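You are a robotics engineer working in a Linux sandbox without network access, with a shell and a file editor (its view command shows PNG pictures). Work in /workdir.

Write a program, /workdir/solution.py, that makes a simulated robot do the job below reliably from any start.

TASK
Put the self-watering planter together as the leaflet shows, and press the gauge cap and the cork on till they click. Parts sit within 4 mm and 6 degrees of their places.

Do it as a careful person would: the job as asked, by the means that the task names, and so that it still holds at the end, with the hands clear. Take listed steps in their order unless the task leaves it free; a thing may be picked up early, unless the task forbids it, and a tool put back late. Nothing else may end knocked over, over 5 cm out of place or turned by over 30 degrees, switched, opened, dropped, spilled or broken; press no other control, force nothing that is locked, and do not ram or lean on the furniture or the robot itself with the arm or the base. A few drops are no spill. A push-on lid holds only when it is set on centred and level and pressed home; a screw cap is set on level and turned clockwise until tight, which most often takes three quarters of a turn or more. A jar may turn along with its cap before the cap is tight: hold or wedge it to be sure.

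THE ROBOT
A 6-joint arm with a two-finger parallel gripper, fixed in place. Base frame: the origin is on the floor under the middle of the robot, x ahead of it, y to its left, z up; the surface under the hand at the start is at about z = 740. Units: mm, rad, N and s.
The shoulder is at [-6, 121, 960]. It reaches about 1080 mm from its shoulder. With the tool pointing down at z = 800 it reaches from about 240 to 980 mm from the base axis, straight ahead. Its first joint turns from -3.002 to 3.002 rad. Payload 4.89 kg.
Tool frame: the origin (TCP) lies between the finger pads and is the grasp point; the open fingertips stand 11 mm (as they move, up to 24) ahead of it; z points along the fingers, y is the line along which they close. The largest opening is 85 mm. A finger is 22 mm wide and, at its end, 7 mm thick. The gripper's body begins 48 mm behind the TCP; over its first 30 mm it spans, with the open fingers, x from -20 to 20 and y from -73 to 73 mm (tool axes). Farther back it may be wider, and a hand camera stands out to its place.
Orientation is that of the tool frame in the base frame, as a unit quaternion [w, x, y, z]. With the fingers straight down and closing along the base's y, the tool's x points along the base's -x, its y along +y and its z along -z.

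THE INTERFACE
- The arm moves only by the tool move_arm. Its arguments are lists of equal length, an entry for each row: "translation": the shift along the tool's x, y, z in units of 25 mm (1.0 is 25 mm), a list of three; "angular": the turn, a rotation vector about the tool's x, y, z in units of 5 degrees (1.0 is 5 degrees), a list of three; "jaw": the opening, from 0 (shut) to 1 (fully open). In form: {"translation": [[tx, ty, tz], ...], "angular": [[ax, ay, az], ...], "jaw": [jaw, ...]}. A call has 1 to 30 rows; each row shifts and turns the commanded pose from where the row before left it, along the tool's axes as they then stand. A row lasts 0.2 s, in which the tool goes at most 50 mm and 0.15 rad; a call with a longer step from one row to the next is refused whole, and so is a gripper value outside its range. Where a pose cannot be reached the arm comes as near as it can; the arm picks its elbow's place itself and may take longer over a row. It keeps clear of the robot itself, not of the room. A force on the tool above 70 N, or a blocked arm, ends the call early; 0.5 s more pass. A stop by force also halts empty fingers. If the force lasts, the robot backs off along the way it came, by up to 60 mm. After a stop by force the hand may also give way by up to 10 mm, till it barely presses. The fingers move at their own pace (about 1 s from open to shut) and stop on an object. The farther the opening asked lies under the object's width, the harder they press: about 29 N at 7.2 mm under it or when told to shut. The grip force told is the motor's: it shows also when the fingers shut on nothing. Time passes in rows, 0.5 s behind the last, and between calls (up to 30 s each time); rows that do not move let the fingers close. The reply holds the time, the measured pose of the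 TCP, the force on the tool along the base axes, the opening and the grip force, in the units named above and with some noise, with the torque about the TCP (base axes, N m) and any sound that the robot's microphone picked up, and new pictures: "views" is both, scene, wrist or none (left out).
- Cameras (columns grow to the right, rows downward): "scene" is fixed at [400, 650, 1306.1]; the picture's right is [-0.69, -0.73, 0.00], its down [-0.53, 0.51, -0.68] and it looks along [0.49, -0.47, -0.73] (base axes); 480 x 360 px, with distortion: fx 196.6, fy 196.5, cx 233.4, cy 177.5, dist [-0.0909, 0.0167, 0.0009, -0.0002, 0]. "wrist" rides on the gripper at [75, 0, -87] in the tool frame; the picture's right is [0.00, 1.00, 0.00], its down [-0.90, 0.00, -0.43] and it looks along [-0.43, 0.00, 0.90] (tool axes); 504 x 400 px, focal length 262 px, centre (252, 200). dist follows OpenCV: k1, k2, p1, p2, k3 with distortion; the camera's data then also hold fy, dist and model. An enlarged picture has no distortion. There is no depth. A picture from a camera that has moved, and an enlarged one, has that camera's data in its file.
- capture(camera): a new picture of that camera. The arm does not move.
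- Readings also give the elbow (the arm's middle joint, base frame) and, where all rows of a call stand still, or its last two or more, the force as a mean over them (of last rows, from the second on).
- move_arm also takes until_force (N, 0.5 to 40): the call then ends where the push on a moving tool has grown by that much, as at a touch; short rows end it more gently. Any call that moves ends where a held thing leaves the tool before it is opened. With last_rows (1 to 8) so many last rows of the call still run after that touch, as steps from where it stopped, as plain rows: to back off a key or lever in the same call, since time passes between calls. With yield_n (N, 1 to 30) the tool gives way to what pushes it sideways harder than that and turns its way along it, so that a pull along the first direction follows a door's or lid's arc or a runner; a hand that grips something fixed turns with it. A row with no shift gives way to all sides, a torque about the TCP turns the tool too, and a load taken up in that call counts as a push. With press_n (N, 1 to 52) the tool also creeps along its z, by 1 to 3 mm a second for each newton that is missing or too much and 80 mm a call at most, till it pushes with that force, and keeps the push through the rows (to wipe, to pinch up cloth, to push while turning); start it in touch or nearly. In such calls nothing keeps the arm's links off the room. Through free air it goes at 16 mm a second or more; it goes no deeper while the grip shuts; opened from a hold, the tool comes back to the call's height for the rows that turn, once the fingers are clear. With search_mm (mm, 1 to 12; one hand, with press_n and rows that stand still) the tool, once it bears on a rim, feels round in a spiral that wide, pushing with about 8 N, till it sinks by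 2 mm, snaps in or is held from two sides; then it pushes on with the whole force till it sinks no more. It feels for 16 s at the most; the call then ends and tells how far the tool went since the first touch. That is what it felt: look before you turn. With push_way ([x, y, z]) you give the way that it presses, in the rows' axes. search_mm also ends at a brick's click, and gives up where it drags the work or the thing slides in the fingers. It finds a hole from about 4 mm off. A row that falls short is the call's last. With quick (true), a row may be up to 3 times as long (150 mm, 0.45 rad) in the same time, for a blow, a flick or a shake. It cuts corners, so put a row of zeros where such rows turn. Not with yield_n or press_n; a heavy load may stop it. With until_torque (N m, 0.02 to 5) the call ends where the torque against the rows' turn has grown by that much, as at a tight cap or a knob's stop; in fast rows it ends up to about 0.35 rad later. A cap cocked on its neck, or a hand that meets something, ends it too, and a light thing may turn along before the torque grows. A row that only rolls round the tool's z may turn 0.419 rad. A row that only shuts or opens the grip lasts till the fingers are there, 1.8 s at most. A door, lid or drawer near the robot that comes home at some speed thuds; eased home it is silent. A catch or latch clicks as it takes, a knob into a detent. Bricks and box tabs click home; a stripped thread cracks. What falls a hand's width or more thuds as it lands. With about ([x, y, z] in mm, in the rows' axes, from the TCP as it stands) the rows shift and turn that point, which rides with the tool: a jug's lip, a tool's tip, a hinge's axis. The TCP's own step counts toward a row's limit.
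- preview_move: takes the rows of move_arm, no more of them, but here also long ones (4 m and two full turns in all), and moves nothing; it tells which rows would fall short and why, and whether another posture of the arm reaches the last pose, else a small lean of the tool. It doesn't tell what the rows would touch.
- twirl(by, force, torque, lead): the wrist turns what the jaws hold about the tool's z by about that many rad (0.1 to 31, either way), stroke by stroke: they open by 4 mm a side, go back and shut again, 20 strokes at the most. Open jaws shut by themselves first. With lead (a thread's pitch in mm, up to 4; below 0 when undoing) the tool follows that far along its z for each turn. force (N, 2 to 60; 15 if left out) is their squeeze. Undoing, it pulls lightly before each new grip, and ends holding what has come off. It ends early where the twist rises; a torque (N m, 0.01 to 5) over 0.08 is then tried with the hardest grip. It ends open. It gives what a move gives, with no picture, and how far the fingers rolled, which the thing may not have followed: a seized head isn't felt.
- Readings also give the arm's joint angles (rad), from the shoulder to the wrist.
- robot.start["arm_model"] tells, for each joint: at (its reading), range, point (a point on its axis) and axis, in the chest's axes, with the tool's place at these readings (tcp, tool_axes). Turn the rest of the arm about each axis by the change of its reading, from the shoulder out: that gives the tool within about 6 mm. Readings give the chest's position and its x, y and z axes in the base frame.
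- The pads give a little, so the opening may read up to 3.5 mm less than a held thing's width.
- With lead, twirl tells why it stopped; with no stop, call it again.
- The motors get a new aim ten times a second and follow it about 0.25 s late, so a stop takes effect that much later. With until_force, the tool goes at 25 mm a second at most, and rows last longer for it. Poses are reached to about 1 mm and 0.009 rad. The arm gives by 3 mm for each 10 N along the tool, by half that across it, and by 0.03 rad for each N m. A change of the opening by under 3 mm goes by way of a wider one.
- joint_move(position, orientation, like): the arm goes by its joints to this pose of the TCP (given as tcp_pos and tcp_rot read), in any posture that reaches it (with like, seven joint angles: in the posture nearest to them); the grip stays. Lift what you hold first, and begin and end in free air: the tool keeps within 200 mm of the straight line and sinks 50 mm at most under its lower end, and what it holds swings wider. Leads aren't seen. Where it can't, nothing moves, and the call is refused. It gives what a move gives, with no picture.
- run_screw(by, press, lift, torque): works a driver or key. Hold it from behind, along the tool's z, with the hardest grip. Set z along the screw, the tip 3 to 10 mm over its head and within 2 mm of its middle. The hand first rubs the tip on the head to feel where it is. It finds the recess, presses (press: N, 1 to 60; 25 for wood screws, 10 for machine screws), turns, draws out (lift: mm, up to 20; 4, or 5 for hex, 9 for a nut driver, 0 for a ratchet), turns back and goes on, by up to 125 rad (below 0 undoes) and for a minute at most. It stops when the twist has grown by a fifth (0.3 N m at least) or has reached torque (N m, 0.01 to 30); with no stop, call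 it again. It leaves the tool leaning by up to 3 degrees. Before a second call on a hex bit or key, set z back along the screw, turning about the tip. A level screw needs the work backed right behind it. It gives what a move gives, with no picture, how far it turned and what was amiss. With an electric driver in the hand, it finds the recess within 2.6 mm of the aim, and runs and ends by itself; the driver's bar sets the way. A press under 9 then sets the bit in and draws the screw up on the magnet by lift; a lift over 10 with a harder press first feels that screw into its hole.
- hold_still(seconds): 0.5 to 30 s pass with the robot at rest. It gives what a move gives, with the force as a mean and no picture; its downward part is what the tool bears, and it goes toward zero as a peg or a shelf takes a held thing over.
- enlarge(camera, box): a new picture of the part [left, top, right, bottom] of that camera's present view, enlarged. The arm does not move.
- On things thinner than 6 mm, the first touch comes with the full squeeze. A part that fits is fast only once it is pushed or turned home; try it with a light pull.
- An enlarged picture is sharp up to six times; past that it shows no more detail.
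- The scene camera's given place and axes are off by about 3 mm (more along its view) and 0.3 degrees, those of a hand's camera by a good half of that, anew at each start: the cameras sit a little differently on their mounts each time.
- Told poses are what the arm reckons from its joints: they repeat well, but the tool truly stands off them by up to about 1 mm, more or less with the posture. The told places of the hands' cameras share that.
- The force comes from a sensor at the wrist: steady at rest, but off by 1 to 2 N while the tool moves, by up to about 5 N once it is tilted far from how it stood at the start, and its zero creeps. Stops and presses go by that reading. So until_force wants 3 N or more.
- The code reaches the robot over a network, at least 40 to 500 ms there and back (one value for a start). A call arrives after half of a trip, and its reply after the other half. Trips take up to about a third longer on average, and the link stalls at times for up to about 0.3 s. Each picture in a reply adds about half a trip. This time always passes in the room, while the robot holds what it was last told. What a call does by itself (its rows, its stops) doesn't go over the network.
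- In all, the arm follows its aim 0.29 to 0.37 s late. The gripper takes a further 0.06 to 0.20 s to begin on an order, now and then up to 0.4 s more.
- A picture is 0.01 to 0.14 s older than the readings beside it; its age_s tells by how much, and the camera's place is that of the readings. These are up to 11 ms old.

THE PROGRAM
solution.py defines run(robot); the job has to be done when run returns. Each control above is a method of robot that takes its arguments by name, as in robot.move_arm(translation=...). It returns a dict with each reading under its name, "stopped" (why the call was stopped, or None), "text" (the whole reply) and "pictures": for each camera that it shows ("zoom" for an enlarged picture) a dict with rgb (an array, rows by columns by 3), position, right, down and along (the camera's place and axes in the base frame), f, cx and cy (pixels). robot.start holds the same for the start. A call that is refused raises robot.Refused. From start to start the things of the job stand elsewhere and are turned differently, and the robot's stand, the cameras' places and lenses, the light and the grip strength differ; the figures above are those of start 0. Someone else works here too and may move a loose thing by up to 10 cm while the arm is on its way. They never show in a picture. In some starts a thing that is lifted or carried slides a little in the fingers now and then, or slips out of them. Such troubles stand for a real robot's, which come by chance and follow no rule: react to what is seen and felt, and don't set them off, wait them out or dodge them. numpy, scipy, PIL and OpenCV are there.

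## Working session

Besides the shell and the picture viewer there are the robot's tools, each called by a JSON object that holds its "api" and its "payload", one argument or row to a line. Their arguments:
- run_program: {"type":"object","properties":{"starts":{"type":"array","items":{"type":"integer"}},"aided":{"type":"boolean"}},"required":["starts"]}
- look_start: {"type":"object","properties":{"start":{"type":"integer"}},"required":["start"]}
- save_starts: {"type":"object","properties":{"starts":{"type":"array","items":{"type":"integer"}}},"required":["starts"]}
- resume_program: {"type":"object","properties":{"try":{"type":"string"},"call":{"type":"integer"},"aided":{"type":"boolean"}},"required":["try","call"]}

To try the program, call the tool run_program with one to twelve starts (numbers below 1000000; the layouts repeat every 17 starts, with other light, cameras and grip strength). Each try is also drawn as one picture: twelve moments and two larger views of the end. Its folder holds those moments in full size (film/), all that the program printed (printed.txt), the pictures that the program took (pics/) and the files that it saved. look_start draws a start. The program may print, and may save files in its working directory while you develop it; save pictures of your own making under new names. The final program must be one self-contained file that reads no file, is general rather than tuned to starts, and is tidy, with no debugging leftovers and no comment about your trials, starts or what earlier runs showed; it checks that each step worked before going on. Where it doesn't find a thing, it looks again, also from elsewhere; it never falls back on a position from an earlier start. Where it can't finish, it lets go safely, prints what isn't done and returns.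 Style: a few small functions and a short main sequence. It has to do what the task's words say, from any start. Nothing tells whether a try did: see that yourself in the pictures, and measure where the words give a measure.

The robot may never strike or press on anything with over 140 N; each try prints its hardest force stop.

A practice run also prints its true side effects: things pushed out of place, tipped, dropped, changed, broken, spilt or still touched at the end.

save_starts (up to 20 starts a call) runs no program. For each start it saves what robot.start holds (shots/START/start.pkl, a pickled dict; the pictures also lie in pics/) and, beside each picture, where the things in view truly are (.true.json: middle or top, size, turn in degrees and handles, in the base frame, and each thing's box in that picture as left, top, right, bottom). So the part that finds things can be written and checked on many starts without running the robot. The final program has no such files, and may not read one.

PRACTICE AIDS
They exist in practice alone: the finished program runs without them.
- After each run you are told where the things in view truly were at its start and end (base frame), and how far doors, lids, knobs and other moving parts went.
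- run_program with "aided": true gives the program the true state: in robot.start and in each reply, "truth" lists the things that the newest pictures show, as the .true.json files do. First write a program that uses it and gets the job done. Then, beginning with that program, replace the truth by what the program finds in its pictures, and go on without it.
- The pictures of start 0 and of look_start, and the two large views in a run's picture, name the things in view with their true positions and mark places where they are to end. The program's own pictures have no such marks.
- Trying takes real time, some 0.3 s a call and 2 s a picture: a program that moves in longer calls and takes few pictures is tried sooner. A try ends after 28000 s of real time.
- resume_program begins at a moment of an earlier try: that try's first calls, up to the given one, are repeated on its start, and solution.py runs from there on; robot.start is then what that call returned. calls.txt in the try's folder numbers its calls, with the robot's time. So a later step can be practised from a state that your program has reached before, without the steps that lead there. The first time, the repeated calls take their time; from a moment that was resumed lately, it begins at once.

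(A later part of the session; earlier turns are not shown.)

```bash
cd /workdir && cat src/d_job.py
```

```text
# ---------------------------------------------------------------- knowing where things are

AREA = np.array([(230, -550), (1150, 900)])
STATIONS = [(470, 420), (470, 0), (760, -20), (720, 440)]
LOOKS = (0, 70, -70)
SIGHTS = [(90, 1100), (90, 880), (0, 880), (0, 1100), (-90, 1100), (-90, 880)]
THINGS = ["trough", "leaflet", "cover", "wick", "holder", "blue", "orange", "green", "float", "cork", "tube", "cap"]
# the leans at which a fallen part comes to rest; at the first it can be laid down
FALLEN = {"wick": [90], "green": [79], "orange": [79], "blue": [79], "tube": [86.5], "float": [90, 0, 63, 117],
          "cap": [90, 180], "cork": [90, 68, 180]}


class Scene(dict):
    """The things' poses by name, with the table's outline and the parts that make up the planter."""

    def __init__(self, poses=(), table=AREA):
        super().__init__(poses)
        self.table, self.planter = table, ["trough"]

    def without(self, *names):
        return Scene({name: pose for name, pose in self.items() if name not in names}, self.table)

    def anchor(self):
        """The part by which the planter is measured."""
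        return "cover" if "cover" in self.planter else "trough"

    def standing(self, name):
        """How a thing stands, relative to the table under it."""
        heights = {"float": 6, "cover": 69 * ("cover" in self.planter)}
        return LEAFLET if name == "leaflet" else shift(z=heights.get(name, 0))

    def put(self, name, pose):
        """Notes a thing's pose; the planter keeps its ends, and its parts go along with it."""
        if name in self.planter and name in self:
            change = pose @ turn(180 * (pose[:3, 0] @ self[name][:3, 0] < 0)) @ inv(self[name])
            self.update({part: change @ self[part] for part in self.planter})
        else:
            self[name] = pose


def view_from(hand, things, x, y, height, yaw, points=None):
    """A picture from above that place, from the given height or as much higher as the things ask."""
    hand.opening = 0 if hand.part else OPEN
    tools = (raised(shift(x, y) @ turn(yaw) @ DOWN, z) for z in np.arange(height, 1150, 25))
    hand.travel(roomiest(tools, lambda tool: clearance(tool, hand.points(), things), 30)[0], things)
    return hand.look_past(points)


def survey(hand, scene, yaw, missing=()):
    """Looks over the table and notes where the known things and the missing ones stand; returns the pictures."""
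    hand.move(raised(hand.pose, 1130))
    views = [view_from(hand, scene, x, y, 1130, yaw) for x, y in STATIONS]
    if not scene:
        scene.table = table_outline(views, AREA)
    for name in THINGS:
        if name in missing or name in scene and (name not in scene.planter or name == scene.anchor()):
            others = scene.without(*scene.planter) if name in scene.planter else scene.without(name)
            pose = recognise(views, name, [scene.standing(name)], others, scene.table, AREA)
            known = agreement(views, name, scene[name], others) + 0.1 if name in scene else 0
            if pose is not None and agreement(views, name, pose, others) > known:
                scene.put(name, pose)
    return views


def explore(hand, scene):
    """Finds every thing, looking from other sides for any that doesn't show."""
    for yaw in LOOKS:
        survey(hand, scene, yaw, THINGS)
        if len(scene) == len(THINGS):
            return
    if "trough" not in scene:
        raise Trouble("the trough is not to be seen")


def sight_trough(hand, scene, yaw, height):
    """Measures the trough from one side: three equations in its place and the camera's shift and tilt."""
    pose, middle = scene["trough"], shift(*place_of(scene["trough"]))
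    x, y, _ = apply(middle @ turn(yaw), (-35 * (height > 1000), 0, 0))
    view = view_from(hand, scene, x, y, height, yaw)
    seen, _ = fit([view], "trough", pose, scene.without("trough"), middle, (10, 10, 7, 0, 0, 2), 8)
    axes, ray = view.camera[:3, :3], apply(inv(view.camera) @ seen, (0, 0, 60))
    tilts = np.radians(axes @ np.cross(np.eye(3), ray))
    return np.hstack([np.eye(3)[:, :2], -axes, tilts[:, :2]]), place_of(seen) - (0, 0, TABLE), yaw_of(seen)


def calibrate(hand, scene):
    """Corrects the camera's told place by measuring the trough from far and near; finds the cradle's end."""
    for look in LOOKS:
        sightings = [sight_trough(hand, scene, yaw + look / 4, height) for yaw, height in SIGHTS]
        for group in (sightings, *combinations(sightings, 5)):
            terms, places, yaws = (np.array(column) for column in zip(*group))
            solution = np.linalg.lstsq(np.vstack(terms), places.ravel(), rcond=None)[0]
            if np.abs(terms @ solution - places).max() < 1.2:
                hand.mount = nudge([*solution[2:], 0])
                pose, view = shift(*solution[:2], TABLE) @ turn(yaws[0]), hand.look()
                scene["trough"] = max(pose, pose @ turn(180), key=lambda p: agreement([view], "cradle", p, {}))
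                return
        survey(hand, scene, look)
    raise Trouble("the trough can't be measured")


def track(hand, scene, name):
    """Measures a thing afresh from where the hand is; tells whether it is still about where it was."""
    view = hand.look_past(corners(name, scene[name]))
    pose, share = fit([view], name, scene[name], scene, *leeway(name, scene[name], 8))
    if share > 0.4:
        scene.put(name, pose)
    return share > 0.4


def inspect(hand, scene, name, guess, rests):
    """Looks closely at a part from three sides; returns its pose, or None if it isn't there."""
    low, high = np.percentile(corners(name, guess), [0, 100], axis=0) + [[-25, -25, 0], [25, 25, 0]]
    x, y, _ = (low + high) / 2
    things, bearing = Scene(scene | {name: guess}, scene.table), np.degrees(np.arctan2(y, x))
    views = [view_from(hand, things, x, y, max(950, high[2] + 130), bearing + side, box_points((low, high), 500))
             for side in (-100, -10, 80)]
    plain = recognise(views, name, rests, scene, scene.table, np.array([low[:2] - 30, high[:2] + 30]))
    pose, share = examine(views, name, guess if plain is None else plain, scene)
    if plain is not None and (plain_share := agreement(views, name, plain, scene)) > share - 0.08:
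        pose, share = plain, plain_share
    return pose if share > 0.4 else None


def locate(hand, scene, name):
    """Looks for a lost part all over the table, then also on the planter; tells whether it was found."""
    rests = [scene.standing(name)] + [resting(name, turn(pitch=lean)) for lean in FALLEN.get(name, [])]
    if name == "wick":
        rests.append(resting(name, turn(roll=90)))
    views, ruled_out, aloft = [], {}, []
    for yaw in LOOKS:
        views += survey(hand, scene, yaw)
        guess = recognise(views, name, rests + aloft, scene | ruled_out, scene.table, AREA)
        if guess is not None:
            if (pose := inspect(hand, scene, name, guess, rests)) is not None:
                scene[name] = pose
                return True
            ruled_out = {name: guess}
        aloft = [shift(z=85) @ rest for rest in rests]
    return False


# ---------------------------------------------------------------- choosing a grip

@dataclass
class Step:
    """How a part goes onto its base, and how it is held."""
    base: str
    seat: tuple             # x and z of the part's place, in the base's frame
    entry: float            # the part first meets its base this far above its place
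    width: float            # the opening with the part held
    height: float           # of the fingertips above the part's underside
    holds: tuple = tuple((0, side) for side in range(0, 360, 15))  # where along it, and from which side
    aside: tuple = (0, 0)   # in the tool frame: from there the camera sees past the part to its base
    slack: float = 8        # once it is this near its place, it is properly in
    clicks: bool = False


STEPS = {
    "wick": Step("trough", (-40, 7), 68, 30, 28, ((-10, 0), (10, 180), (-30, 0), (30, 180)), (0, 90), 1.5),
    "cover": Step("trough", (0, 69), 6, 21, 6, ((-6, 90), (-6, 270)), (-70, 0), 1.5),
    "green": Step("cover", (-108, -24), 42, 56.4, 46),
    "orange": Step("cover", (-40, -24), 42, 56.4, 44),
    "blue": Step("cover", (28, -24), 42, 56.4, 44),
    "tube": Step("cover", (128, -52), 70, 30.4, 72),
    "float": Step("tube", (0, 4), 92, 12.5, 97),
    "cap": Step("tube", (0, 88), 8, 30.4, 20, slack=5, clicks=True),
    "cork": Step("cover", (83, 22), 14, 31.4, 15.5, clicks=True),
}
# where a fallen part can be pinched: height, thickness, and the turn that makes it a pinch from top to bottom
PINCHES = {"tube": [(78, 30.4, 0), (50, 21.5, 0), (18, 21.5, 0)], "float": [(103, 12.5, 0), (16, 13.5, 0)],
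           "cap": [(26, 30.4, 0), (41, 30.4, 0), (10, 30.4, 0), (25.5, 50.5, 90), (25.5, 50.5, -90)],
           "cork": [(21.5, 31.4, 0), (14.5, 28.5, 90), (14.5, 28.5, -90)],
           "wick": [(18.5, 30, 0), (18.5, 36, 90), (18.5, 36, -90)],
           **dict.fromkeys(("green", "orange", "blue"), [(50, 56.4, 0), (20, 45.5, 0)])}
SPARES = (20, 14, 8)  # how much wider than a part the fingers come down on it, as the room allows


@dataclass
class Grip:
    """A part's pose in the tool frame, and the opening with it held."""
    held: np.ndarray
    width: float


def seat_of(scene, name):
    step = STEPS[name]
    return scene[step.base] @ shift(x=step.seat[0], z=step.seat[1])


def pinching(pinch, width):
    """The tool's pose that closes its fingertips on the origin of that frame, from its z and along its y."""
    return pinch @ DOWN @ shift(z=6 - tip_lead(width))


def upright_grips(name, pose):
    """Grips for a part that stands; the plainest come first."""
    step = STEPS[name]
    holds = sorted(step.holds, key=lambda hold: (abs(hold[0]), abs(wrap(yaw_of(pose) + hold[1] - 45))))
    for tilt, (spot, side) in product((0, -8, 8, -16, 16, -24, 24, -32, 32), holds):
        height = step.height + 6 * np.cos(np.radians(tilt)) + 11 * np.sin(np.radians(abs(tilt)))
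        yield Grip(inv(pinching(shift(x=spot, z=height) @ turn(side, tilt), step.width)), step.width)


def leaning(name, held, lean):
    """The part at that lean, turned about its axis so that the fingers that hold it point down the most."""
    spin = np.degrees(np.arctan2(held[2, 1], held[2, 0]))
    return turn(pitch=lean) @ turn(-spin if is_round(name) else 180 * round(spin / 180))


def turning_grips(name, pose, lean):
    """Grips for a fallen part that is to be set down at that lean; those that tilt the hand least come first."""
    options = []
    for rank, (height, width, roll) in enumerate(PINCHES[name] if lean else PINCHES[name][:1]):
        points = hand_points(width + 3)
        for side, tilt in product([0] if roll else range(0, 360, 15), range(-180, 180, 9)):
            tool = pose @ pinching(shift(z=height) @ turn(side, 0, roll) @ turn(pitch=tilt), width)
            if lean_of(tool) < 105 or (slant := abs(tool[2, 1])) > (0.55 if lean else 0.3):
                continue
            rise = max(TABLE + 3 - apply(tool, points[points[:, 2] > 0])[:, 2].min(), 0)
            held = inv(shift(z=rise) @ tool) @ pose
            steepest = 180 - min(lean_of(tool), lean_of(leaning(name, held, lean) @ inv(held)))
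            if steepest < 75 and rise * slant < 2 and not solid(SHAPES[name], apply(inv(held), points), -0.5).any():
                options.append((steepest + 60 * slant + 5 * rank, Grip(held, width)))
    return [grip for _, grip in sorted(options, key=lambda option: option[0])]


def room_at(tool, points, things, rise):
    """The least clearance on the way down to a pose."""
    return min(clearance(above(tool, z), points, things) for z in np.linspace(0, rise, 4))


def placing(scene, name, held):
    """The tool's pose that brings a part, held like this, to its place; and the room there."""
    step, seat = STEPS[name], seat_of(scene, name)
    spins = range(0, 360, 90) if is_round(name) else (0, 180) if name == "wick" else (0,)
    tools = [seat @ turn(spin - is_round(name) * yaw_of(inv(held))) @ inv(held) for spin in spins]
    tools.sort(key=lambda tool: abs(wrap(yaw_of(tool) - yaw_of(seat) - 180)))
    things, points = scene.without(name, "trough", "cover", "wick", step.base), hand_points(step.width + 7)
    return roomiest(tools, lambda tool: room_at(tool, points, things, step.entry + 30), 4)


def free_spot(scene, name, near):
    """A place on the table, near that point and in easy reach, with room for the part and the hand."""
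    spots = box_points(((400, scene.table[:, 1].min() + 300, TABLE + 30), (800, 700, TABLE + 30)), 25)
    spots = spots[np.abs(np.hypot(spots[:, 0], spots[:, 1]) - 660) < 120]
    rooms = [[cv2.pointPolygonTest(scene.table, (x, y), True) for x, y, _ in spots]]
    rooms += [distance(other, pose, spots) for other, pose in scene.without(name).items()]
    lack = np.maximum(corners(name, np.eye(4))[:, 0].max() + 110 - np.min(rooms, axis=0), 0)
    x, y, _ = spots[np.argmin(10 * lack + np.linalg.norm(spots - near, axis=1))]
    return shift(x, y, TABLE)


def parking(scene, name, grip, spot, lean):
    """The tool's pose that sets a part, gripped like this, down on that spot at that lean; and the room there."""
    rest = resting(name, leaning(name, grip.held, lean))
    tools = [spot @ turn(spin) @ rest @ inv(grip.held) for spin in range(0, 360, 30)]
    # a part that lies with its top towards the robot is the easiest to stand up
    tools.sort(key=lambda tool: abs(posture(tool)[1]) + (tool @ grip.held)[:2, 2] @ spot[:2, 3])
    part = corners(name, grip.held @ inv(rest) @ shift(z=2) @ rest)
    points = np.vstack([hand_points(grip.width + SPARES[0]), part])
    return roomiest(tools, lambda tool: room_at(tool, points, scene.without(name), 60), 20)


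def room_to_take(scene, name, grip, spare):
    return room_at(scene[name] @ inv(grip.held), hand_points(grip.width + spare), scene.without(name), 75)


def choose_grip(scene, name, grips, destination):
    """The grip that leaves room both where the part is and where it is going, or None."""
    def room(grip):
        gap = room_to_take(scene, name, grip, SPARES[-1])
        return min(gap, 3.5 * destination(grip)[1]) if gap > -2 else gap

    grip, gap = roomiest(grips, room, 14)
    return grip if gap > -2 else None


# ---------------------------------------------------------------- handling a part

def draw_out(hand, scene, name):
    """Drags a hemmed-in part towards the open, under the shut fingertips."""
    def room_along(way):
        return sum(min(distance(other, at, points + share * way).min() for other, at in others.items())
                   for share in (0.3, 1))

    def room_for(tool):
        return min(room_at(shift(*share * way) @ tool, hand_points(0), others, 40) for share in (0, 1))

    points, others = corners(name, scene[name]), scene.without(name)
    way = max((apply(turn(yaw), (50, 0, 0)) for yaw in range(0, 360, 20)), key=room_along)
    top = shift(*apply(scene[name], (0, 0, PINCHES[name][0][0]))[:2], points[:, 2].max())
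    tools = (top @ turn(yaw, tilt) @ DOWN @ shift(z=-tip_lead(0)) for tilt in (0, 20, 40) for yaw in range(0, 360, 15))
    tool, room = roomiest(tools, room_for, 5)
    if room > 0:
        hand.opening = 0
        hand.travel(above(tool, 20), scene)
        hand.feel(shift(z=-8) @ tool, 2.5)
        hand.press(8, 15, way)
        hand.lift(75)


def take(hand, scene, name, grip):
    """Grips a part and lifts it."""
    if grip is None:
        if name in PINCHES:
            draw_out(hand, scene, name)
        del scene[name]
        raise Trouble("there was no room to take it")
    spare, _ = roomiest(SPARES, lambda spare: room_to_take(scene, name, grip, spare), 3)
    hand.opening = grip.width + spare
    hand.travel(above(scene[name] @ inv(grip.held), 75), scene)
    there = track(hand, scene, name)
    goal = scene.pop(name) @ inv(grip.held)
    if not there:
        raise Trouble("it is no longer where it was")
    hand.move(above(goal, 45))
    hand.feel(goal, 5)
    if hand.pose[2, 3] < goal[2, 3] + 4:
        hand.grip(0)
    if abs(hand.width - grip.width) > 3:
        hand.grip(grip.width + spare)
        hand.lift(75)
        raise Trouble("the fingers missed it")
    hand.part, hand.held, hand.clicked = name, grip.held, False
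    hand.lift(50)


def measure_held(hand, scene):
    """Notes how the part sits in the fingers now; they centre it, so a sideways offset is the camera's."""
    name, pose = hand.part, hand.pose @ hand.held
    pinch = hand.pose @ shift(z=tip_lead(hand.width) - 6)
    spread = (5, 1.5, 11, 1, 12, 0 if is_round(name) else 1)
    seen, _ = fit([hand.look(corners(name, pose))], name, pose, scene, pinch, spread, 16)
    slide = nudge(step_of(inv(pinch) @ seen @ inv(pose) @ pinch) * (1, 0, 1, 0, 1, 1))
    hand.held = inv(hand.pose) @ pinch @ slide @ inv(pinch) @ pose


def let_down(hand):
    """Lowers the held part till it touches, and lets go."""
    gap = corners(hand.part, hand.pose @ hand.held)[:, 2].min() - TABLE
    hand.feel(shift(z=-gap - 12) @ hand.pose, 1.5, 4)
    hand.grip(hand.width + SPARES[0])
    hand.lift(75)


def set_down(hand, scene, spot, lean=0):
    """Sets the held part down on the table."""
    name = hand.part
    hand.travel(shift(z=60) @ parking(scene, name, Grip(hand.held, hand.width), spot, lean)[0], scene)
    measure_held(hand, scene)
    goal = parking(scene, name, Grip(hand.held, hand.width), spot, lean)[0]
    hand.travel(shift(z=30) @ goal, scene)
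    let_down(hand)
    scene[name] = goal @ hand.held


def stand_up(hand, scene, name):
    """Stands a fallen part on its foot; where no grip allows that, moves it into the open, half turned."""
    spot = free_spot(scene, name, place_of(scene[name]))
    for lean in (0, FALLEN[name][0]):
        grips = turning_grips(name, scene[name], lean)
        grip = choose_grip(scene, name, grips, lambda grip: parking(scene, name, grip, spot, lean))
        if grip is not None:
            break
    take(hand, scene, name, grip)
    set_down(hand, scene, spot, lean)


def bring(hand, scene, name):
    """Carries the held part over the planter and measures where that stands."""
    step = STEPS[name]
    for yaw, rise in zip(LOOKS, (120, 170, 220)):
        tool = plumb(placing(scene, name, hand.held)[0]) @ shift(*step.aside)
        hand.travel(raised(tool, tool[2, 3] + step.entry + rise), scene)
        if track(hand, scene, scene.anchor()):
            return
        survey(hand, scene, yaw)
    raise Trouble("the planter is not to be seen")


def insert(hand, step, goal, attempt):
    """Lowers the held part by touch, feeling round for the way in on later attempts; tells whether it got there."""
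    def within(gap):
        return hand.clicked or hand.pose[2, 3] - goal[2, 3] < gap

    hand.move(shift(z=step.entry + 12) @ goal, shift(z=step.entry + 4) @ goal, pace=10)
    for force in (6, 9, 12):
        hand.feel(shift(z=-5) @ goal, 1.7, force)
        if within(step.slack if step.clicks else 1.5):
            return True
    if attempt and not within(step.slack):
        hand.press(12, 3, search_mm=2)
    return within(step.slack + 0.5 * attempt)


def press_on_top(hand, scene, name):
    """Presses a part home with the shut fingertips."""
    top = apply(seat_of(scene, name), (0, 0, SHAPES[name][0].z[-1] + tip_lead(0)))
    tool = shift(*top) @ turn(yaw_of(hand.pose)) @ DOWN
    hand.move(shift(z=50) @ tool, pace=15)
    hand.grip(0)
    hand.feel(shift(z=-3) @ tool, 2.5)
    hand.press(45, 10)
    hand.lift(50)


def put_in(hand, scene, name):
    """Takes a standing part to its place, presses it on if it is to click, and lets go of it there."""
    step = STEPS[name]
    grips = upright_grips(name, scene[name])
    take(hand, scene, name, choose_grip(scene, name, grips, lambda grip: placing(scene, name, grip.held)))
    for attempt in range(4):
        bring(hand, scene, name)
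        hand.move(shift(z=step.entry + 30) @ placing(scene, name, hand.held)[0], pace=25)
        measure_held(hand, scene)
        goal = placing(scene, name, hand.held)[0]
        if insert(hand, step, goal, attempt):
            break
        hand.lift(goal[2, 3] + step.entry + 40 - hand.pose[2, 3])
    else:
        raise Trouble("it won't go in")
    if step.clicks:
        hand.press(25, 10)
    hand.grip(step.width + 7)
    hand.lift(goal[2, 3] + step.entry + 40 - hand.pose[2, 3])
    if step.clicks and not hand.clicked:
        press_on_top(hand, scene, name)


def is_seated(hand, scene, name):
    """Looks at a part's place from two sides; tells whether the part sits there as it should."""
    seat = seat_of(scene, name)
    points = corners(name, seat)
    views = [view_from(hand, scene, *place_of(seat)[:2], points[:, 2].max() + 90, yaw, points) for yaw in (90, 0)]
    middle = shift(*apply(seat, (0, 0, STEPS[name].height)))
    pose, share = fit(views, name, seat, scene, middle, (5, 5, 6, 4, 4, 0 if is_round(name) else 2), 8)
    if share < 0.5:
        return False
    x, y, z = place_of(inv(middle) @ pose @ inv(seat) @ middle)
    seated = max(np.hypot(x, y), z) < 4 and (hand.clicked if STEPS[name].clicks else lean_of(pose) < 6)
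    scene[name] = seat if seated else pose
    return seated


# ---------------------------------------------------------------- the job

def free_hand(hand, scene):
    if hand.part:
        set_down(hand, scene, free_spot(scene, hand.part, place_of(hand.pose)))


def install(hand, scene, name):
    """Works on one part until it is seen in its place."""
    for _ in range(10):
        try:
            free_hand(hand, scene)
            found = name in scene or locate(hand, scene, name)
            if found and name == "cover" and lean_of(scene[name]) > 90:
                break
            if found and name in FALLEN and lean_of(scene[name]) > 30:
                stand_up(hand, scene, name)
                continue
            if found:
                put_in(hand, scene, name)
            if is_seated(hand, scene, name):
                scene.planter.append(name)
                return
            if not found and name not in scene:
                break
        except Blocked:
            raise
        except Trouble as trouble:
            print(f"{name}: {trouble}")
    raise Trouble(f"the {name} could not be put in")


def withdraw(hand, scene):
    """Leaves the hand empty and well above the table."""
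    with suppress(Trouble):
        free_hand(hand, scene)
    with suppress(Trouble):
        if hand.part:
            let_down(hand)
    with suppress(Trouble):
        hand.move(raised(hand.pose, 1050))


def run(robot):
    hand, scene = Hand(robot), Scene()
    try:
        explore(hand, scene)
        calibrate(hand, scene)
        for name in STEPS:
            install(hand, scene, name)
    except Trouble as trouble:
        print(f"Stopped: {trouble}. Not done: {', '.join(name for name in STEPS if name not in scene.planter)}.")
    finally:
        withdraw(hand, scene)
```

```bash
cd /workdir && cat src/a_parts.py; cat /tmp/t60.py; cat dev/build.py; cat dev/lab.py
```

```text
"""Puts the self-watering planter together in the leaflet's order.

Each part is found in the hand camera's pictures by its colour and outline, gripped,
measured again in the fingers, lowered into its place by touch and checked there.
Lengths are in mm, angles in degrees, poses are 4 x 4 matrices in the base frame.
"""
from contextlib import suppress
from dataclasses import dataclass
from itertools import combinations, islice, product

import cv2
import numpy as np
from scipy.optimize import least_squares
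from scipy.spatial.transform import Rotation

TABLE = 740.0


class Trouble(Exception):
    """A step did not work out."""


class Blocked(Trouble):
    """The arm met something where it expected free air."""


# ---------------------------------------------------------------- poses

def shift(x=0.0, y=0.0, z=0.0):
    pose = np.eye(4)
    pose[:3, 3] = x, y, z
    return pose


def turn(yaw=0.0, pitch=0.0, roll=0.0):
    pose = np.eye(4)
    pose[:3, :3] = Rotation.from_euler("ZYX", [yaw, pitch, roll], degrees=True).as_matrix()
    return pose


def nudge(step):
    """The pose for three shifts and a rotation vector."""
    pose = shift(*step[:3])
    pose[:3, :3] = Rotation.from_rotvec(step[3:], degrees=True).as_matrix()
    return pose


def step_of(pose):
    return np.hstack([pose[:3, 3], Rotation.from_matrix(pose[:3, :3]).as_rotvec(degrees=True)])


def place_of(pose):
    return pose[:3, 3]


def yaw_of(pose):
    return np.degrees(np.arctan2(-pose[0, 1], pose[1, 1]))


def lean_of(pose):
    return np.degrees(np.arccos(np.clip(pose[2, 2], -1, 1)))


def apply(pose, points):
    return np.asarray(points, float) @ pose[:3, :3].T + pose[:3, 3]


def wrap(angle):
    return (angle + 180) % 360 - 180


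inv = np.linalg.inv


# ---------------------------------------------------------------- the parts' shapes

@dataclass
class Lathe:
    """A profile of (radius, height) pairs, swept round a point or round a core rectangle."""
    profile: list
    core: tuple = (0, 0)
    x: float = 0
    hollow: bool = False
    sharp: bool = True    # its edges are where the profile says
    tinted: bool = True   # it has the colour that the part is known by

    def __post_init__(self):
        self.r, self.z = np.array(self.profile, float).T

    def radius_of(self, points):
        dx = np.abs(points[..., 0] - self.x) - self.core[0]
        dy = np.abs(points[..., 1]) - self.core[1]
        return np.hypot(np.maximum(dx, 0), np.maximum(dy, 0))

    def contains(self, points, grow):
        z = points[..., 2]
        within = self.radius_of(points) < np.interp(z, self.z, self.r) + (-grow if self.hollow else grow)
        return within & (z > self.z[0] - grow) & (z < self.z[-1] + grow)

    def distance(self, points):
        """From the cylinder or box that encloses it."""
        side = self.radius_of(points) - self.r.max()
        end = np.maximum(points[..., 2] - self.z[-1], self.z[0] - points[..., 2])
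        return np.minimum(np.maximum(side, end), 0) + np.hypot(np.maximum(side, 0), np.maximum(end, 0))

    def track(self):
        """Points round the core, and the outward direction at each."""
        hx, hy = self.core
        if not hx:
            angle = np.linspace(0, 2 * np.pi, int(np.clip(4 * self.r.max(), 24, 64)), endpoint=False)
            out = np.stack([np.cos(angle), np.sin(angle), 0 * angle], 1)
            return 0 * out + [self.x, 0, 0], out
        rows = [(self.x + x, s * hy, 0, 0, s, 0) for s in (1, -1) for x in np.linspace(-hx, hx, 40)]
        rows += [(self.x + s * hx, y, 0, s, 0, 0) for s in (1, -1) for y in np.linspace(-hy, hy, 16)]
        return np.hsplit(np.array(rows, float), 2)

    def faces(self):
        """The outward (radial, upward) normals of the underside, each wall and the top."""
        walls = np.stack([np.diff(self.z), -np.diff(self.r)], 1) * (-1 if self.hollow else 1)
        return np.vstack([[0, -1], walls / np.linalg.norm(walls, axis=1)[:, None], [0, 1]])

    def rims(self, eye):
        """Points and tangents of the level edges that stand out when seen from eye."""
        base, out = self.track()
        faces = self.faces()
        for r, z, pair in zip(self.r, self.z, zip(faces, faces[1:])):
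            points = base + r * out + [0, 0, z]
            ray = eye - points
            lower, upper = (n[0] * (ray * out).sum(1) + n[1] * ray[:, 2] > 0 for n in pair)
            crease = pair[0] @ pair[1] < 0.9 and min(abs(pair[0][1]), abs(pair[1][1])) < 0.3
            shows = (lower | upper) if crease else (lower != upper)
            yield points[shows], np.cross([0, 0, 1], out[shows])

    def flanks(self, eye):
        """Points and tangents of the walls' outlines as seen from eye."""
        centres = {(self.x + a * self.core[0], b * self.core[1]) for a in (1, -1) for b in (1, -1)}
        for (x, y), ((r0, z0), (r1, z1)) in product(centres, zip(self.profile, self.profile[1:])):
            away, bearing = np.hypot(eye[0] - x, eye[1] - y), np.arctan2(eye[1] - y, eye[0] - x)
            if z1 - z0 < 5 or abs(cosine := (r0 + (r1 - r0) * (eye[2] - z0) / (z1 - z0)) / (away + 1e-6)) > 0.9:
                continue
            for angle in bearing + np.arccos(cosine) * np.array([1, -1]):
                ends = np.array([[x + r * np.cos(angle), y + r * np.sin(angle), z] for r, z in ((r0, z0), (r1, z1))])
                if self.radius_of(ends[0]) > r0 - 0.01:
                    points = np.linspace(*ends, int((z1 - z0) / 2) + 2)[1:-1]
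                    yield points, 0 * points + (ends[1] - ends[0]) / (z1 - z0)


def bore(profile, **where):
    return Lathe(profile, hollow=True, **where)


def pot(height, tinted_plant=False):
    return [Lathe([(20.5, 0), (24, 42), (28.5, 42), (28.5, 57), (27.6, 58)]),
            bore([(25.5, 54), (25.5, 58)]),
            Lathe([(8, 58.5), (20, 68), (17, height - 12), (5, height)], sharp=False, tinted=tinted_plant)]


SHAPES = {
    "trough": [Lathe([(12, 0), (12, 74), (11, 75)], core=(143, 33)),
               bore([(6, 7), (6, 73.5), (7.5, 75)], core=(143, 33))],
    "cradle": [Lathe([(5.5, 7), (5.5, 12)], core=(95, 15), x=-40), bore([(1.5, 7), (1.5, 12)], core=(95, 15), x=-40)],
    "leaflet": [Lathe([(1, -3), (1, 0)], core=(209, 147.5))],
    "cover": [Lathe([(11, 8), (12, 9), (12, 17), (11, 18)], core=(143, 33)),
              Lathe([(5, 0), (5, 8)], core=(143, 33), sharp=False),
              Lathe([(17, 18), (17, 36)], x=83), bore([(12, 0), (12, 35), (13, 36)], x=83),
              *(bore([(25.5, 0), (25.5, 16.5), (27, 18)], x=x) for x in (-108, -40, 28)),
              bore([(11.5, 0), (11.5, 16.5), (13, 18)], x=128)],
    "wick": [Lathe([(2, 1), (2, 35), (0.2, 37)], core=(93, 13))],
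    "holder": [Lathe([(4, 0), (4, 35), (3, 36)], core=(56, 20.5)),
               bore([(8, 6), (8, 35), (9, 36)], x=32), bore([(12, 6), (12, 35), (13, 36)], x=-32)],
    "blue": pot(99), "orange": pot(83), "green": pot(110, True),
    "float": [Lathe([(6, 0), (7, 1), (7, 31), (2.8, 34)], tinted=False),
              Lathe([(2.8, 34), (2.8, 83), (6.5, 87), (6.5, 110.5), (5.9, 112.4), (5, 113.9), (5, 114)])],
    "cork": [Lathe([(10.5, 0), (11.8, 3), (11.8, 13), (16, 13), (16, 26), (15.4, 27.9), (14.5, 29)])],
    "tube": [Lathe([(10, 0), (11, 1), (11, 70), (15.5, 70), (15.5, 88), (11, 88), (11, 96)]),
             bore([(8.5, 4), (8.5, 96)])],
    "cap": [Lathe([(15.5, 0), (15.5, 46), (12, 51)]), bore([(11.4, 0), (11.4, 46)])],
}
CLEAR = ("cap",)


def is_round(name):
    return not SHAPES[name][0].core[0]


def solid(lathes, points, grow):
    """Which points, given in the shape's frame, lie in its material."""
    inside = np.zeros(points.shape[:-1], bool)
    for lathe in lathes:
        within = lathe.contains(points, grow)
        inside = inside & ~within if lathe.hollow else inside | within
    return inside


def distance(name, pose, points):
    local = apply(inv(pose), points)
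    return np.min([lathe.distance(local) for lathe in SHAPES[name] if not lathe.hollow], axis=0)


def corners(name, pose):
    """Points that span the part."""
    spans = [(lathe.track(), r, z) for lathe in SHAPES[name] if not lathe.hollow for r, z in lathe.profile]
    return apply(pose, np.vstack([(base + r * out + [0, 0, z])[::3] for (base, out), r, z in spans]))


def resting(name, attitude):
    """The pose of the part, turned like that, on a level surface through the origin."""
    return shift(z=-corners(name, attitude)[:, 2].min()) @ attitude


# ---------------------------------------------------------------- the hand's shape

def tip_lead(width):
    """How far the fingertips stand ahead of the TCP."""
    return np.interp(width, [0, 30, 56, 70, 85], [24, 23, 19.5, 16, 11])


def finger_boxes(width):
    """The fingers and the palm, as (low corner, high corner) in the tool frame."""
    tip, pad = tip_lead(width), width / 2
    knuckle = np.interp(width, [0, 30, 85], [63, 69, 74])
    side = [((-11, pad, tip - 8), (11, pad + 8, tip)),
            ((-11, pad, tip - 40), (11, pad + 14, tip - 8)),
            ((-15, pad, tip - 58), (15, pad + 31, tip - 40)),
            ((-20, pad, -75), (20, (pad + 31 + knuckle) / 2, max(tip - 58, -48))),
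            ((-20, 0, -105), (20, knuckle, -58))]
    mirrored = [((a[0], -b[1], a[2]), (b[0], -a[1], b[2])) for a, b in side]
    return side + mirrored + [((-20, -40, -105), (20, 40, -54))]


BODY_BOXES = [((-40, -40, -200), (40, 40, -85)), ((-66, -16, -140), (-35, 16, -75)),
              ((40, -15, -130), (102, 15, -70))]


def box_points(box, spacing):
    axes = [np.linspace(a, b, int(np.ceil((b - a) / spacing)) + 1) for a, b in zip(*box)]
    return np.stack(np.meshgrid(*axes), -1).reshape(-1, 3)


exec(open('/workdir/dev/replay.py').read())
d = pickle.load(open(glob.glob('/workdir/runs/035_start60/f041*.pkl')[0], 'rb'))
table = pickle.load(open(sorted(glob.glob('/workdir/runs/035_start60/r*_green.pkl'))[-1], 'rb'))['table']
scene = Scene(d['others'], table); name = 'green'; pose = scene[name]
spot = free_spot(scene, name, place_of(pose))
grip = choose_grip(scene, name, turning_grips(name, pose, 0), lambda grip: parking(scene, name, grip, spot, 0))
tool = shift(z=50) @ d['out'] @ inv(grip.held); del scene[name]
goal, room = parking(scene, name, grip, spot, 0); goal = shift(z=60) @ goal
print('start', place_of(tool), tool[:3, 2], 'roll %.0f' % posture(tool)[1], 'goal', place_of(goal), goal[:3, 2], 'roll %.0f' % posture(goal)[1], room)
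points = np.vstack([hand_points(56), corners(name, grip.held)])
for plan in ([tool, goal], [tool, plumb(tool), plumb(goal), goal]):
    for height in range(900, 1200, 50):
        way = [raised(p, height) for p in plan]; r = route(way[0], way, 30)
        c = [clearance(p, points, scene) for p in r]; k = int(np.argmin(c))
        print(height, '%.0f' % min(c), k, len(c), place_of(r[k]), 'roll %.0f' % posture(r[k])[1], 'reach %.0f' % np.linalg.norm(posture(r[k])[2][2] - SHOULDER))
for extra in (0, 1, 3):
    t2 = shift(*place_of(tool)) @ turn(extra) @ shift(*-place_of(tool)) @ tool
    print('roll', posture(t2)[1], [round(min(clearance(p, points, scene) for p in route(w[0], w, 30))) for w in ([raised(p, h) for p in plan] for plan in ([t2, goal], [t2, plumb(t2), plumb(goal), goal]) for h in range(900, 1200, 25))])
import glob, sys
text = "\n\n\n".join(open(f).read().strip("\n") for f in sorted(glob.glob("/workdir/src/*.py"))) + "\n"
for extra in sys.argv[1:]:
    text += "\n\n" + open(f"/workdir/dev/{extra}.py").read()
compile(text, "solution.py", "exec")
open("/workdir/solution.py", "w").write(text)
print(len(text.splitlines()), "lines")
# practice only: lets each part fall once at a random moment of its carry, and goes on after a failure
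_TODROP = list(STEPS); _CHANCE = dict(wick=1, cover=.6)
_ARM = dict(rows=None)
_follow = Hand.follow
def _lab_follow(hand, poses, **options):
    if _ARM['rows'] is None or not hand.part: return _follow(hand, poses, **options)
    k = min(_ARM['rows'], len(poses) - 1, 25); _ARM['rows'] = None
    batch = poses[:k + 3]
    rows = np.array([step_of(inv(a) @ b) for a, b in zip([hand.aim, *batch], batch)])
    jaw = [0.0] * k + [min(hand.width + 22, 85) / 85] * (len(rows) - k)
    reply = hand.robot.move_arm(translation=(rows[:, :3] / 25).tolist(), angular=(rows[:, 3:] / 5).tolist(), jaw=jaw)
    hand.note(reply); hand.aim = hand.pose; hand.part = None; hand.opening = OPEN
    _log('>>', 'lab drop at row', k, place_of(batch[k]).round())
    raise Trouble('dropped')
Hand.follow = _lab_follow
_bring = bring
def bring(hand, scene, name):
    if name in _TODROP:
        _TODROP.remove(name); rng = np.random.default_rng(int(hand.pose[0, 3] * 10))
        if rng.random() < _CHANCE.get(name, .6): _ARM['rows'] = int(rng.integers(9, 15) if name == 'wick' else rng.integers(3, 10))
    _bring(hand, scene, name)
_install = install
def install(hand, scene, name):
    if STEPS[name].base not in scene.planter: return _log('>>', name, 'SKIPPED')
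    try: _install(hand, scene, name)
    except Blocked: raise
    except Trouble as e: _log('>>', name, 'FAILED', e); hand.part = None
_print0 = _print
def _print(*a, **k):
    if 'file' in k: _print0(*a, **k)
```

```bash
cd /workdir && cat src/b_see.py; cat dev/edit.py; cat dev/brief.py; ls runs | tail -20
```

```text
# ---------------------------------------------------------------- pictures

class View:
    """A hand camera picture, with its place, its colours against the table's, and the fingers masked."""

    def __init__(self, picture, tool, width, mount):
        self.told = shift(*picture["position"])
        axes = np.stack([picture["right"], picture["down"], picture["along"]], 1)
        self.told[:3, :3] = Rotation.from_matrix(axes).as_matrix()
        self.camera = self.told @ mount
        self.f, self.centre = picture["f"], np.array([picture["cx"], picture["cy"]]) - 0.5
        rgb = cv2.GaussianBlur(picture["rgb"].astype(np.float32), (0, 0), 0.7)
        self.size = np.array(rgb.shape[1::-1])
        self.tones, self.tints = rgb + 15, 2 * (rgb - rgb.mean(2, keepdims=True)) + 100
        self.free = np.ones(rgb.shape[:2], np.uint8)
        for box in finger_boxes(width):
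            self.mask(self.free, apply(tool, box_points(np.add(box, [[-1], [1]]), 200)))
        red, green, blue = np.log(rgb + 4).transpose(2, 0, 1)
        colour = np.dstack([(red + green + blue) / 3, red - green, green - blue])
        grey = (np.hypot(colour[..., 1] - 0.03, colour[..., 2] - 0.12) < 0.15) & (self.free > 0)
        self.colour = colour - (np.median(colour[grey], 0) if grey.any() else 0)

    def mask(self, image, points):
        hull = cv2.convexHull(np.clip(self.pixels(points), -9000, 9000).astype(np.int32))
        cv2.fillConvexPoly(image, hull, 0)
        cv2.polylines(image, [hull], True, 0, 3)

    def pixels(self, points, camera=None):
        local = apply(inv(self.camera if camera is None else camera), points)
        return self.centre + self.f * local[..., :2] / np.maximum(local[..., 2:], 5)

    def scale(self, pose):
        """Pixels per mm at that place."""
        return self.f / np.linalg.norm(place_of(pose) - place_of(self.camera))


def sample(image, pixels):
    return cv2.remap(image, pixels.astype(np.float32), None, cv2.INTER_LINEAR)


# ---------------------------------------------------------------- fitting a shape to the edges in a picture

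def visible_edges(view, name, pose, others):
    """Points and tangents, in the part's frame, of the edges that the view should show."""
    eye = apply(inv(pose), place_of(view.camera))
    pieces = [piece for lathe in SHAPES[name] if lathe.sharp
              for piece in (*lathe.rims(eye), *lathe.flanks(eye))]
    points, tangents = (np.vstack(column) for column in zip(*pieces))
    world = apply(pose, points)
    shown = sample(view.free, view.pixels(world)[None])[0] > 0
    rays = place_of(view.camera) - world
    steps = np.cumsum(np.linspace(1, 9, 28))[:, None, None]
    sight = world + steps * rays / np.linalg.norm(rays, axis=1)[:, None]
    for other, other_pose in {**others, name: pose}.items():
        if other not in CLEAR and distance(other, other_pose, sight[::4, ::4]).min() < 25:
            grow = -0.4 if other == name else 0.7
            shown &= ~solid(SHAPES[other], apply(inv(other_pose), sight), grow).any(0)
    return points[shown], tangents[shown]


class Edges:
    """How strong an edge the picture has across each model edge point, within reach mm of it."""

    def __init__(self, view, name, pose, others, reach):
        self.view = view
        points, tangents = visible_edges(view, name, pose, others)
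        pixels = view.pixels(apply(pose, points))
        along = view.pixels(apply(pose, points + 0.2 * tangents)) - pixels
        along /= np.linalg.norm(along, axis=1)[:, None] + 1e-9
        self.points, self.pixels, self.normals = points, pixels, along[:, ::-1] * [1, -1]
        self.scale = view.scale(pose)
        self.half = int(min(reach * self.scale, 150)) + 3
        self.strength = np.zeros((0, 2 * self.half + 1))
        if len(points):
            across = pixels[:, None] + self.normals[:, None] * np.arange(-self.half - 1, self.half + 2)[:, None]
            lanes = np.linspace(-1, 1, 5) * np.clip(0.7 * self.scale, 1, 4)
            image = view.tints if name == "wick" else view.tones
            tones = np.array([sample(image, across + lane * along[:, None]) for lane in lanes])
            slopes, level = tones[:, :, 2:] - tones[:, :, :-2], tones.mean(0)[:, 1:-1] + 1
            seen = cv2.erode(sample(view.free, across), np.ones((1, 5), np.uint8))[:, 1:-1]
            self.slope = np.linalg.norm(slopes.mean(0), axis=2)
            step, clutter = (((x / level) ** 2).sum(2) for x in (slopes.mean(0), slopes.std(0)))
            peaks = self.slope >= cv2.dilate(self.slope, np.ones((1, 3), np.uint8))
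            self.strength = seen * peaks * step / (step + 3 * clutter + 0.05 ** 2)

    def offsets(self, pose):
        """How far, in pixels, the points lie across their edges at another pose."""
        moved = self.view.pixels(apply(pose, self.points)) - self.pixels
        return (moved * self.normals).sum(1)

    def support(self, offsets, slack):
        """For rows of offsets: the summed strength of the edges that lie within about slack mm."""
        spread = self.strength.copy()
        width = max(slack * self.scale, 0.9)
        for k in range(1, min(int(2.5 * width) + 1, self.half)):
            faded = self.strength * np.exp(-0.5 * (k / width) ** 2)
            spread[:, k:] = np.maximum(spread[:, k:], faded[:, :-k])
            spread[:, :-k] = np.maximum(spread[:, :-k], faded[:, k:])
        columns = np.clip(np.rint(offsets).astype(int) + self.half, 0, 2 * self.half)
        return spread[np.arange(len(spread)), columns].sum(-1)

    def nearest(self, slack):
        """The offset of the nearest strong edge at each point, and a weight for it."""
        columns = np.arange(-self.half, self.half + 1)
        merit = self.strength * np.exp(-0.5 * (columns / max(slack * self.scale, 1.2)) ** 2)
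        rows, best = np.arange(len(merit)), np.clip(merit.argmax(1), 1, 2 * self.half - 1)
        left, top, right = (self.slope[rows, best + k] for k in (-1, 0, 1))
        fraction = np.clip(0.5 * (right - left) / (2 * top - left - right + 1e-6), -0.5, 0.5)
        return columns[best] + fraction, np.sqrt(merit[rows, best])


def trace(views, name, pose, others, reach):
    edges = [Edges(view, name, pose, others, reach) for view in views]
    return [e for e in edges if len(e.points) >= 8]


def matches(views, name, others, at, shares, scope):
    """Distinct trials within scope of the shares, those with the most edges under them first."""
    pose, points = at(shares), corners(name, np.eye(4))
    nearby = [at(shares + 0.05 * scope * axis) for axis in np.eye(6)]
    sway = np.array([np.linalg.norm(apply(p, points) - apply(pose, points), axis=1).max() / 0.05 for p in nearby])
    reach = np.linalg.norm(sway)
    trials = np.random.default_rng(0).uniform(-1, 1, (3000, 6)) * (sway > 1e-6)
    trials[0] = 0
    total = -0.01 * np.linalg.norm(trials, axis=1)
    for edges in trace(views, name, pose, others, 1.3 * reach):
        rates = np.array([edges.offsets(p) / 0.05 for p in nearby])
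        total += edges.support(trials @ rates, 0.02 * np.sum(sway > 0.1 * reach) * reach)
    while True:
        best = trials[total.argmax()]
        yield shares + scope * best
        total[np.linalg.norm((trials - best) * sway, axis=1) < 0.3 * reach] = -1


def polish(views, name, others, at, shares):
    """Least squares on the nearest edges; what they leave open stays as expected."""
    for slack in (0.7, 0.4, 0.3):
        found = [(e, *e.nearest(slack)) for e in trace(views, name, at(shares), others, 2)]

        def misfit(values):
            pose = at(values)
            gaps = [w * (e.offsets(pose) - offset) / max(0.12 * e.scale, 0.4) for e, offset, w in found]
            return np.concatenate(gaps + [5 * values])

        shares = least_squares(misfit, shares, loss="soft_l1", ftol=1e-4).x
    return shares


def agreement(views, name, pose, others):
    """The share of the model's visible edges that the pictures bear out."""
    found = trace(views, name, pose, others, 2)
    count = sum(len(e.points) for e in found)
    return sum(e.support(np.zeros(len(e.points)), 0.4) for e in found) / max(count, 40)


def fit(views, name, pose, others, frame, spread, tries=4):
    """The best pose within about the spread (three shifts and three turns in frame), and its agreement."""
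    def at(shares):
        return frame @ nudge(shares * spread) @ inv(frame) @ pose

    results = []
    for shares in islice(matches(views, name, others, at, np.zeros(6), 1), tries):
        for scope in (0.35, 0.12):
            shares = next(matches(views, name, others, at, shares, scope))
        shares = polish(views, name, others, at, shares)
        share = agreement(views, name, at(shares), others)
        results.append((share - 0.02 * np.linalg.norm(shares), at(shares), share))
    return max(results, key=lambda result: result[0])[1:]


# ---------------------------------------------------------------- searching the table

# hue, its tolerance and the saturation of each coloured part, against the table's grey
COLOURS = {"wick": (36, 14, 0.5), "orange": (40, 18, 0.4), "cover": (60, 16, 0.3), "holder": (54, 18, 0.25),
           "cork": (24, 22, 0.22), "float": (4, 16, 0.5), "green": (140, 35, 0.18),
           "blue": (-118, 28, 0.22), "cap": (-152, 30, 0.1)}
# where along its axis a part is sliced to recognise it
MARKS = {"trough": [73], "leaflet": [0], "cover": [16], "wick": [34], "holder": [34], "blue": [54], "orange": [54],
         "green": [54], "float": [98], "cork": [25], "tube": [5, 30, 55, 78], "cap": [10, 47]}
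LEAFLET = turn(roll=62) @ shift(y=148.5, z=3)
CELL = 2.0


def likeness(view, name):
    """How much each pixel looks like the part, from 0 to 1."""
    light, warm, yellow = view.colour.transpose(2, 0, 1)
    saturation = np.hypot(warm, yellow)
    if name in COLOURS:
        hue, tolerance, full = COLOURS[name]
        off = wrap(np.degrees(np.arctan2(yellow, warm)) - hue) / tolerance
        return np.clip(1.5 * saturation / full - 0.5, 0, 1) * np.exp(-0.5 * off ** 4)
    neutral = np.clip(2 - saturation / 0.12, 0, 1)
    if name == "table":
        return (saturation < 0.07) * (light > -0.9).astype(np.float32)
    if name == "tube":
        return neutral * np.clip(-light - 0.2, 0, 1)
    return neutral * np.clip(light / 0.4 if name == "leaflet" else light + 0.3, 0, 1)


def cells(area, level):
    (x0, y0), (x1, y1) = area
    xs, ys = np.meshgrid(np.arange(x0, x1, CELL), np.arange(y0, y1, CELL))
    return np.dstack([xs, ys, 0 * xs + TABLE + level])


def from_above(views, name, grid, others):
    """The views' mean likeness on a level grid, and where any of them sees it."""
    total = count = 0
    for view in views:
        free = view.free.copy()
        for other, pose in others.items():
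            points = corners(other, pose)
            if other not in CLEAR and points[:, 2].max() > grid[0, 0, 2]:
                view.mask(free, np.maximum(points, [-np.inf, -np.inf, grid[0, 0, 2]]))
        pixels = view.pixels(grid)
        weight = sample(free, pixels) / (((grid - place_of(view.camera)) / 500) ** 2).sum(2) ** 2
        total, count = total + weight * sample(likeness(view, name), pixels), count + weight
    return (total / np.maximum(count, 1e-6)).astype(np.float32), (count > 0).astype(np.float32)


def table_outline(views, area):
    """The convex outline of the grey table top."""
    grid = cells(area, 0)
    grey = (from_above(views, "table", grid, {})[0] > 0.6).astype(np.uint8)
    _, labels, stats, _ = cv2.connectedComponentsWithStats(cv2.erode(grey, np.ones((7, 7), np.uint8)))
    top = labels == 1 + stats[1:, cv2.CC_STAT_AREA].argmax()
    return cv2.convexHull(grid[top][:, :2].astype(np.float32))[:, 0]


def has_heading(name, pose):
    return not is_round(name) or 15 < lean_of(pose) < 165


def stencils(name, rest, level):
    """For each heading that matters: the part's slice and a band round it, as two masks."""
    half = int(np.abs(corners(name, rest)[:, :2]).max() * 1.1 / CELL) + 10
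    grid = box_points(((-half * CELL,) * 2 + (level,), (half * CELL,) * 2 + (level,)), CELL)
    local = apply(inv(rest), grid.reshape(2 * half + 1, -1, 3))
    holes_show = lean_of(rest) < 1 and name != "tube"
    lathes = [lathe for lathe in SHAPES[name] if lathe.tinted and (holes_show or not lathe.hollow)]
    body = solid(lathes, local, 5 if name == "leaflet" else 0.5).astype(np.uint8)
    gap = cv2.distanceTransform(1 - body, cv2.DIST_L2, 3) * CELL
    band = (gap > 2) & (gap < 12)
    if name == "leaflet":
        band &= local[..., 2] > -8
    for yaw in range(0, 360, 6) if has_heading(name, rest) else [0]:
        spin = cv2.getRotationMatrix2D((half, half), -yaw, 1)
        yield yaw, *(cv2.warpAffine(m.astype(np.float32) / m.sum(), spin, body.shape) for m in (body, band))


def contrasts(views, name, rest, level, others, table, area):
    """For each heading: a map of how much the part's slice at that level stands out."""
    image, seen = from_above(views, name, cells(area, level), others)
    seen *= cv2.fillConvexPoly(0 * seen, ((table - area[0]) / CELL).astype(np.int32), 1)
    for yaw, *masks in stencils(name, rest, level):
        (inner, inner_seen), (outer, outer_seen) = (
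            [cv2.filter2D(layer, -1, m, borderType=cv2.BORDER_CONSTANT) for layer in (image * seen, seen)]
            for m in masks)
        yield yaw, (inner / (inner_seen + 0.01) - outer / (outer_seen + 0.01)) * np.minimum(inner_seen, 2 * outer_seen)


def candidates(views, name, rest, others, table, area):
    """A few poses in the area for each sector of headings, with the contrast that the part would have there."""
    xs, ys, _ = cells(area, 0).transpose(2, 0, 1)
    levels = [8] if name == "leaflet" else [apply(rest, (0, 0, mark))[2] for mark in MARKS[name]]
    headings = zip(*(contrasts(views, name, rest, level, others, table, area) for level in levels))
    while sector := list(islice(headings, 5)):
        layers = np.array([np.mean([layer for _, layer in slices], axis=0) for slices in sector])
        for _ in range(4):
            k, *cell = np.unravel_index(layers.argmax(), layers.shape)
            x, y = xs[tuple(cell)], ys[tuple(cell)]
            yield layers.max(), shift(x, y, TABLE) @ turn(sector[k][0][0]) @ rest
            layers[:, np.hypot(xs - x, ys - y) < 25] = -1


def recognise(views, name, rests, others, table, area):
    """The pose of a part that rests in one of these ways somewhere in the area, or None."""
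    options = [option for rest in rests for option in candidates(views, name, rest, others, table, area)]
    score, found = 0, None
    for contrast, pose in sorted(options, key=lambda option: -option[0])[:40]:
        if contrast > max(0.12, 1.25 * score) and not clashes(name, pose, others):
            pose, share = fit(views, name, pose, others, *leeway(name, pose, 14), 1)
            score, found = max((score, found), (share * contrast, pose), key=lambda result: result[0])
    return found


def leeway(name, pose, reach):
    """A frame and a spread for fitting a part that may have moved on its support."""
    frame = shift(*corners(name, pose).mean(0)) @ turn(yaw_of(pose))
    if is_round(name) and has_heading(name, pose):
        return frame, (reach, reach, 2, 0, 5, 1.3 * reach)
    return frame, (reach, reach, 0, 0, 0, 0 if is_round(name) else reach / 3)


def clashes(name, pose, others):
    points = corners(name, pose)
    points = np.vstack([points, points.mean(0)])
    return any(distance(other, at, points).min() < -8 for other, at in others.items()
               if {name, other} != {"float", "holder"})




# ---------------------------------------------------------------- finding how a part lies that rests on something

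def votes(view, name, others):
    """A small image that is above zero where the part's colour shows, and below where the bare table does."""
    alike, bare = likeness(view, name), view.free.copy()
    for other, pose in others.items():
        view.mask(bare, corners(other, pose))
    image = view.free * np.where(bare, alike - 0.25, np.maximum(alike - 0.5, 0))
    return cv2.resize(image.astype(np.float32), None, fx=0.25, fy=0.25, interpolation=cv2.INTER_AREA)


def covered(view, image, clouds):
    """For each cloud of points: the votes within its outline."""
    hulls = map(cv2.convexHull, np.clip(view.pixels(clouds) / 4, -999, 999).round().astype(np.int32))
    return [np.vdot(cv2.fillConvexPoly(np.zeros_like(image), hull, 1), image) for hull in hulls]


def climb(ballots, points, poses, turning):
    """Shifts and turns each pose by chance, ever less, wherever the points then cover more votes; best first."""
    rng, poses, best = np.random.default_rng(0), np.array(poses), np.full(len(poses), -np.inf)
    start, tether = poses[:, :2, 3].copy(), 10 + np.abs(points).max()
    for size in [0, *np.geomspace(20, 1.5, 50)]:
        steps = size * rng.normal(size=(len(poses), 6)) * rng.integers(2, size=(len(poses), 6))
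        trials = poses @ [nudge(step) for step in steps * np.repeat([1, turning], 3)]
        clouds = np.array([apply(pose, points) for pose in trials])
        scores = np.sum([covered(view, image, clouds) for view, image in ballots], axis=0)
        scores -= 1e3 * np.maximum(TABLE - 2 - clouds[..., 2].min(1), 0)
        scores -= 1e3 * np.maximum(np.linalg.norm(trials[:, :2, 3] - start, axis=1) - tether, 0)
        poses[scores > best], best = trials[scores > best], np.maximum(scores, best)
    return poses[np.argsort(-best)]


def attitudes(name, pose):
    """Poses about the same middle whose outlines are hard to tell from this one's."""
    if not is_round(name):
        return [pose @ turn(yaw, 0, roll) for yaw in (0, 180) for roll in range(0, 360, 15)]
    return [shift(*place_of(pose)) @ turn(yaw, lean) for lean in range(0, 181, 18)
            for yaw in np.linspace(0, 360, int(18 * np.sin(np.radians(lean))) + 1, endpoint=False)]


def examine(views, name, guess, others):
    """A part's pose near the guess, however it lies, by its colour's outline and then its edges; and its agreement."""
    def merit(result):
        pose, share = result
        sunk = max(TABLE - 3 - corners(name, pose)[:, 2].min(), 0)
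        return share - 0.05 * sunk - 0.1 * (lean_of(pose) > 135)

    heights = np.concatenate([lathe.z for lathe in SHAPES[name] if lathe.tinted])
    middle = shift(z=(heights.min() + heights.max()) / 2)
    points = corners(name, inv(middle))
    points = points[np.abs(points[:, 2]) <= np.ptp(heights) / 2 + 0.1]
    ballots = [(view, votes(view, name, others)) for view in views]
    starts = [shift(*place_of(guess @ middle)) @ turn(yaw, pitch) for yaw in range(0, 360, 30) for pitch in (0, 30, 90)]
    poses = climb(ballots, points, attitudes(name, climb(ballots, points, starts, True)[0]), False)
    spread = (6, 6, 6, 10, 10, 0) if is_round(name) else (8, 6, 8, 10, 3, 3)
    return max((fit(views, name, pose @ inv(middle), others, pose, spread, 2) for pose in poses[:40]), key=merit)
import glob
def anywhere(old, new):
    hits = [f for f in glob.glob('/workdir/src/*.py') if old in open(f).read()]
    assert len(hits) == 1, (old, hits)
    s = open(hits[0]).read(); assert s.count(old) == 1, (old, s.count(old)); open(hits[0], 'w').write(s.replace(old, new))
import sys, re
for d in sys.argv[1:]:
    print('==', d); line = []
    for l in open(d + '/log.txt'):
        if '>>' in l or 'examine' in l or 'passed its limit' in l or 'blocked' in l:
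            n = re.match(r'\[(\d+)', l)[1]; t = l.split(']', 1)[1].replace('>>', '').strip()
            if ' gap ' in t: t = 'g' + t.split()[-1 - ('snap' in t)].strip(']') if not t.endswith(' ]') else 'g' + t.split()[-2]
            t = re.sub(r'\.0\b|\.(?=[ \]])', '', t); t = re.sub(r'lab drop at row (\d+).*', r'DROP\1', t)
            if t.endswith(': dropped'): continue
            line.append(t[:110])
            if 'seated' in t or 'FAILED' in t or 'SKIP' in t or 'Stopped' in t:
                if len(line) > 2 or 'seated' not in t: print(n, '; '.join(line))
                line = []
    if line: print('; '.join(line))
032_start104
032_start105
032_start106
032_start107
032_start108
032_start109
033_start51
034_start52
034_start53
034_start54
034_start55
034_start56
034_start57
034_start58
034_start59
034_start60
034_start61
035_start51
035_start60
035_start61
```

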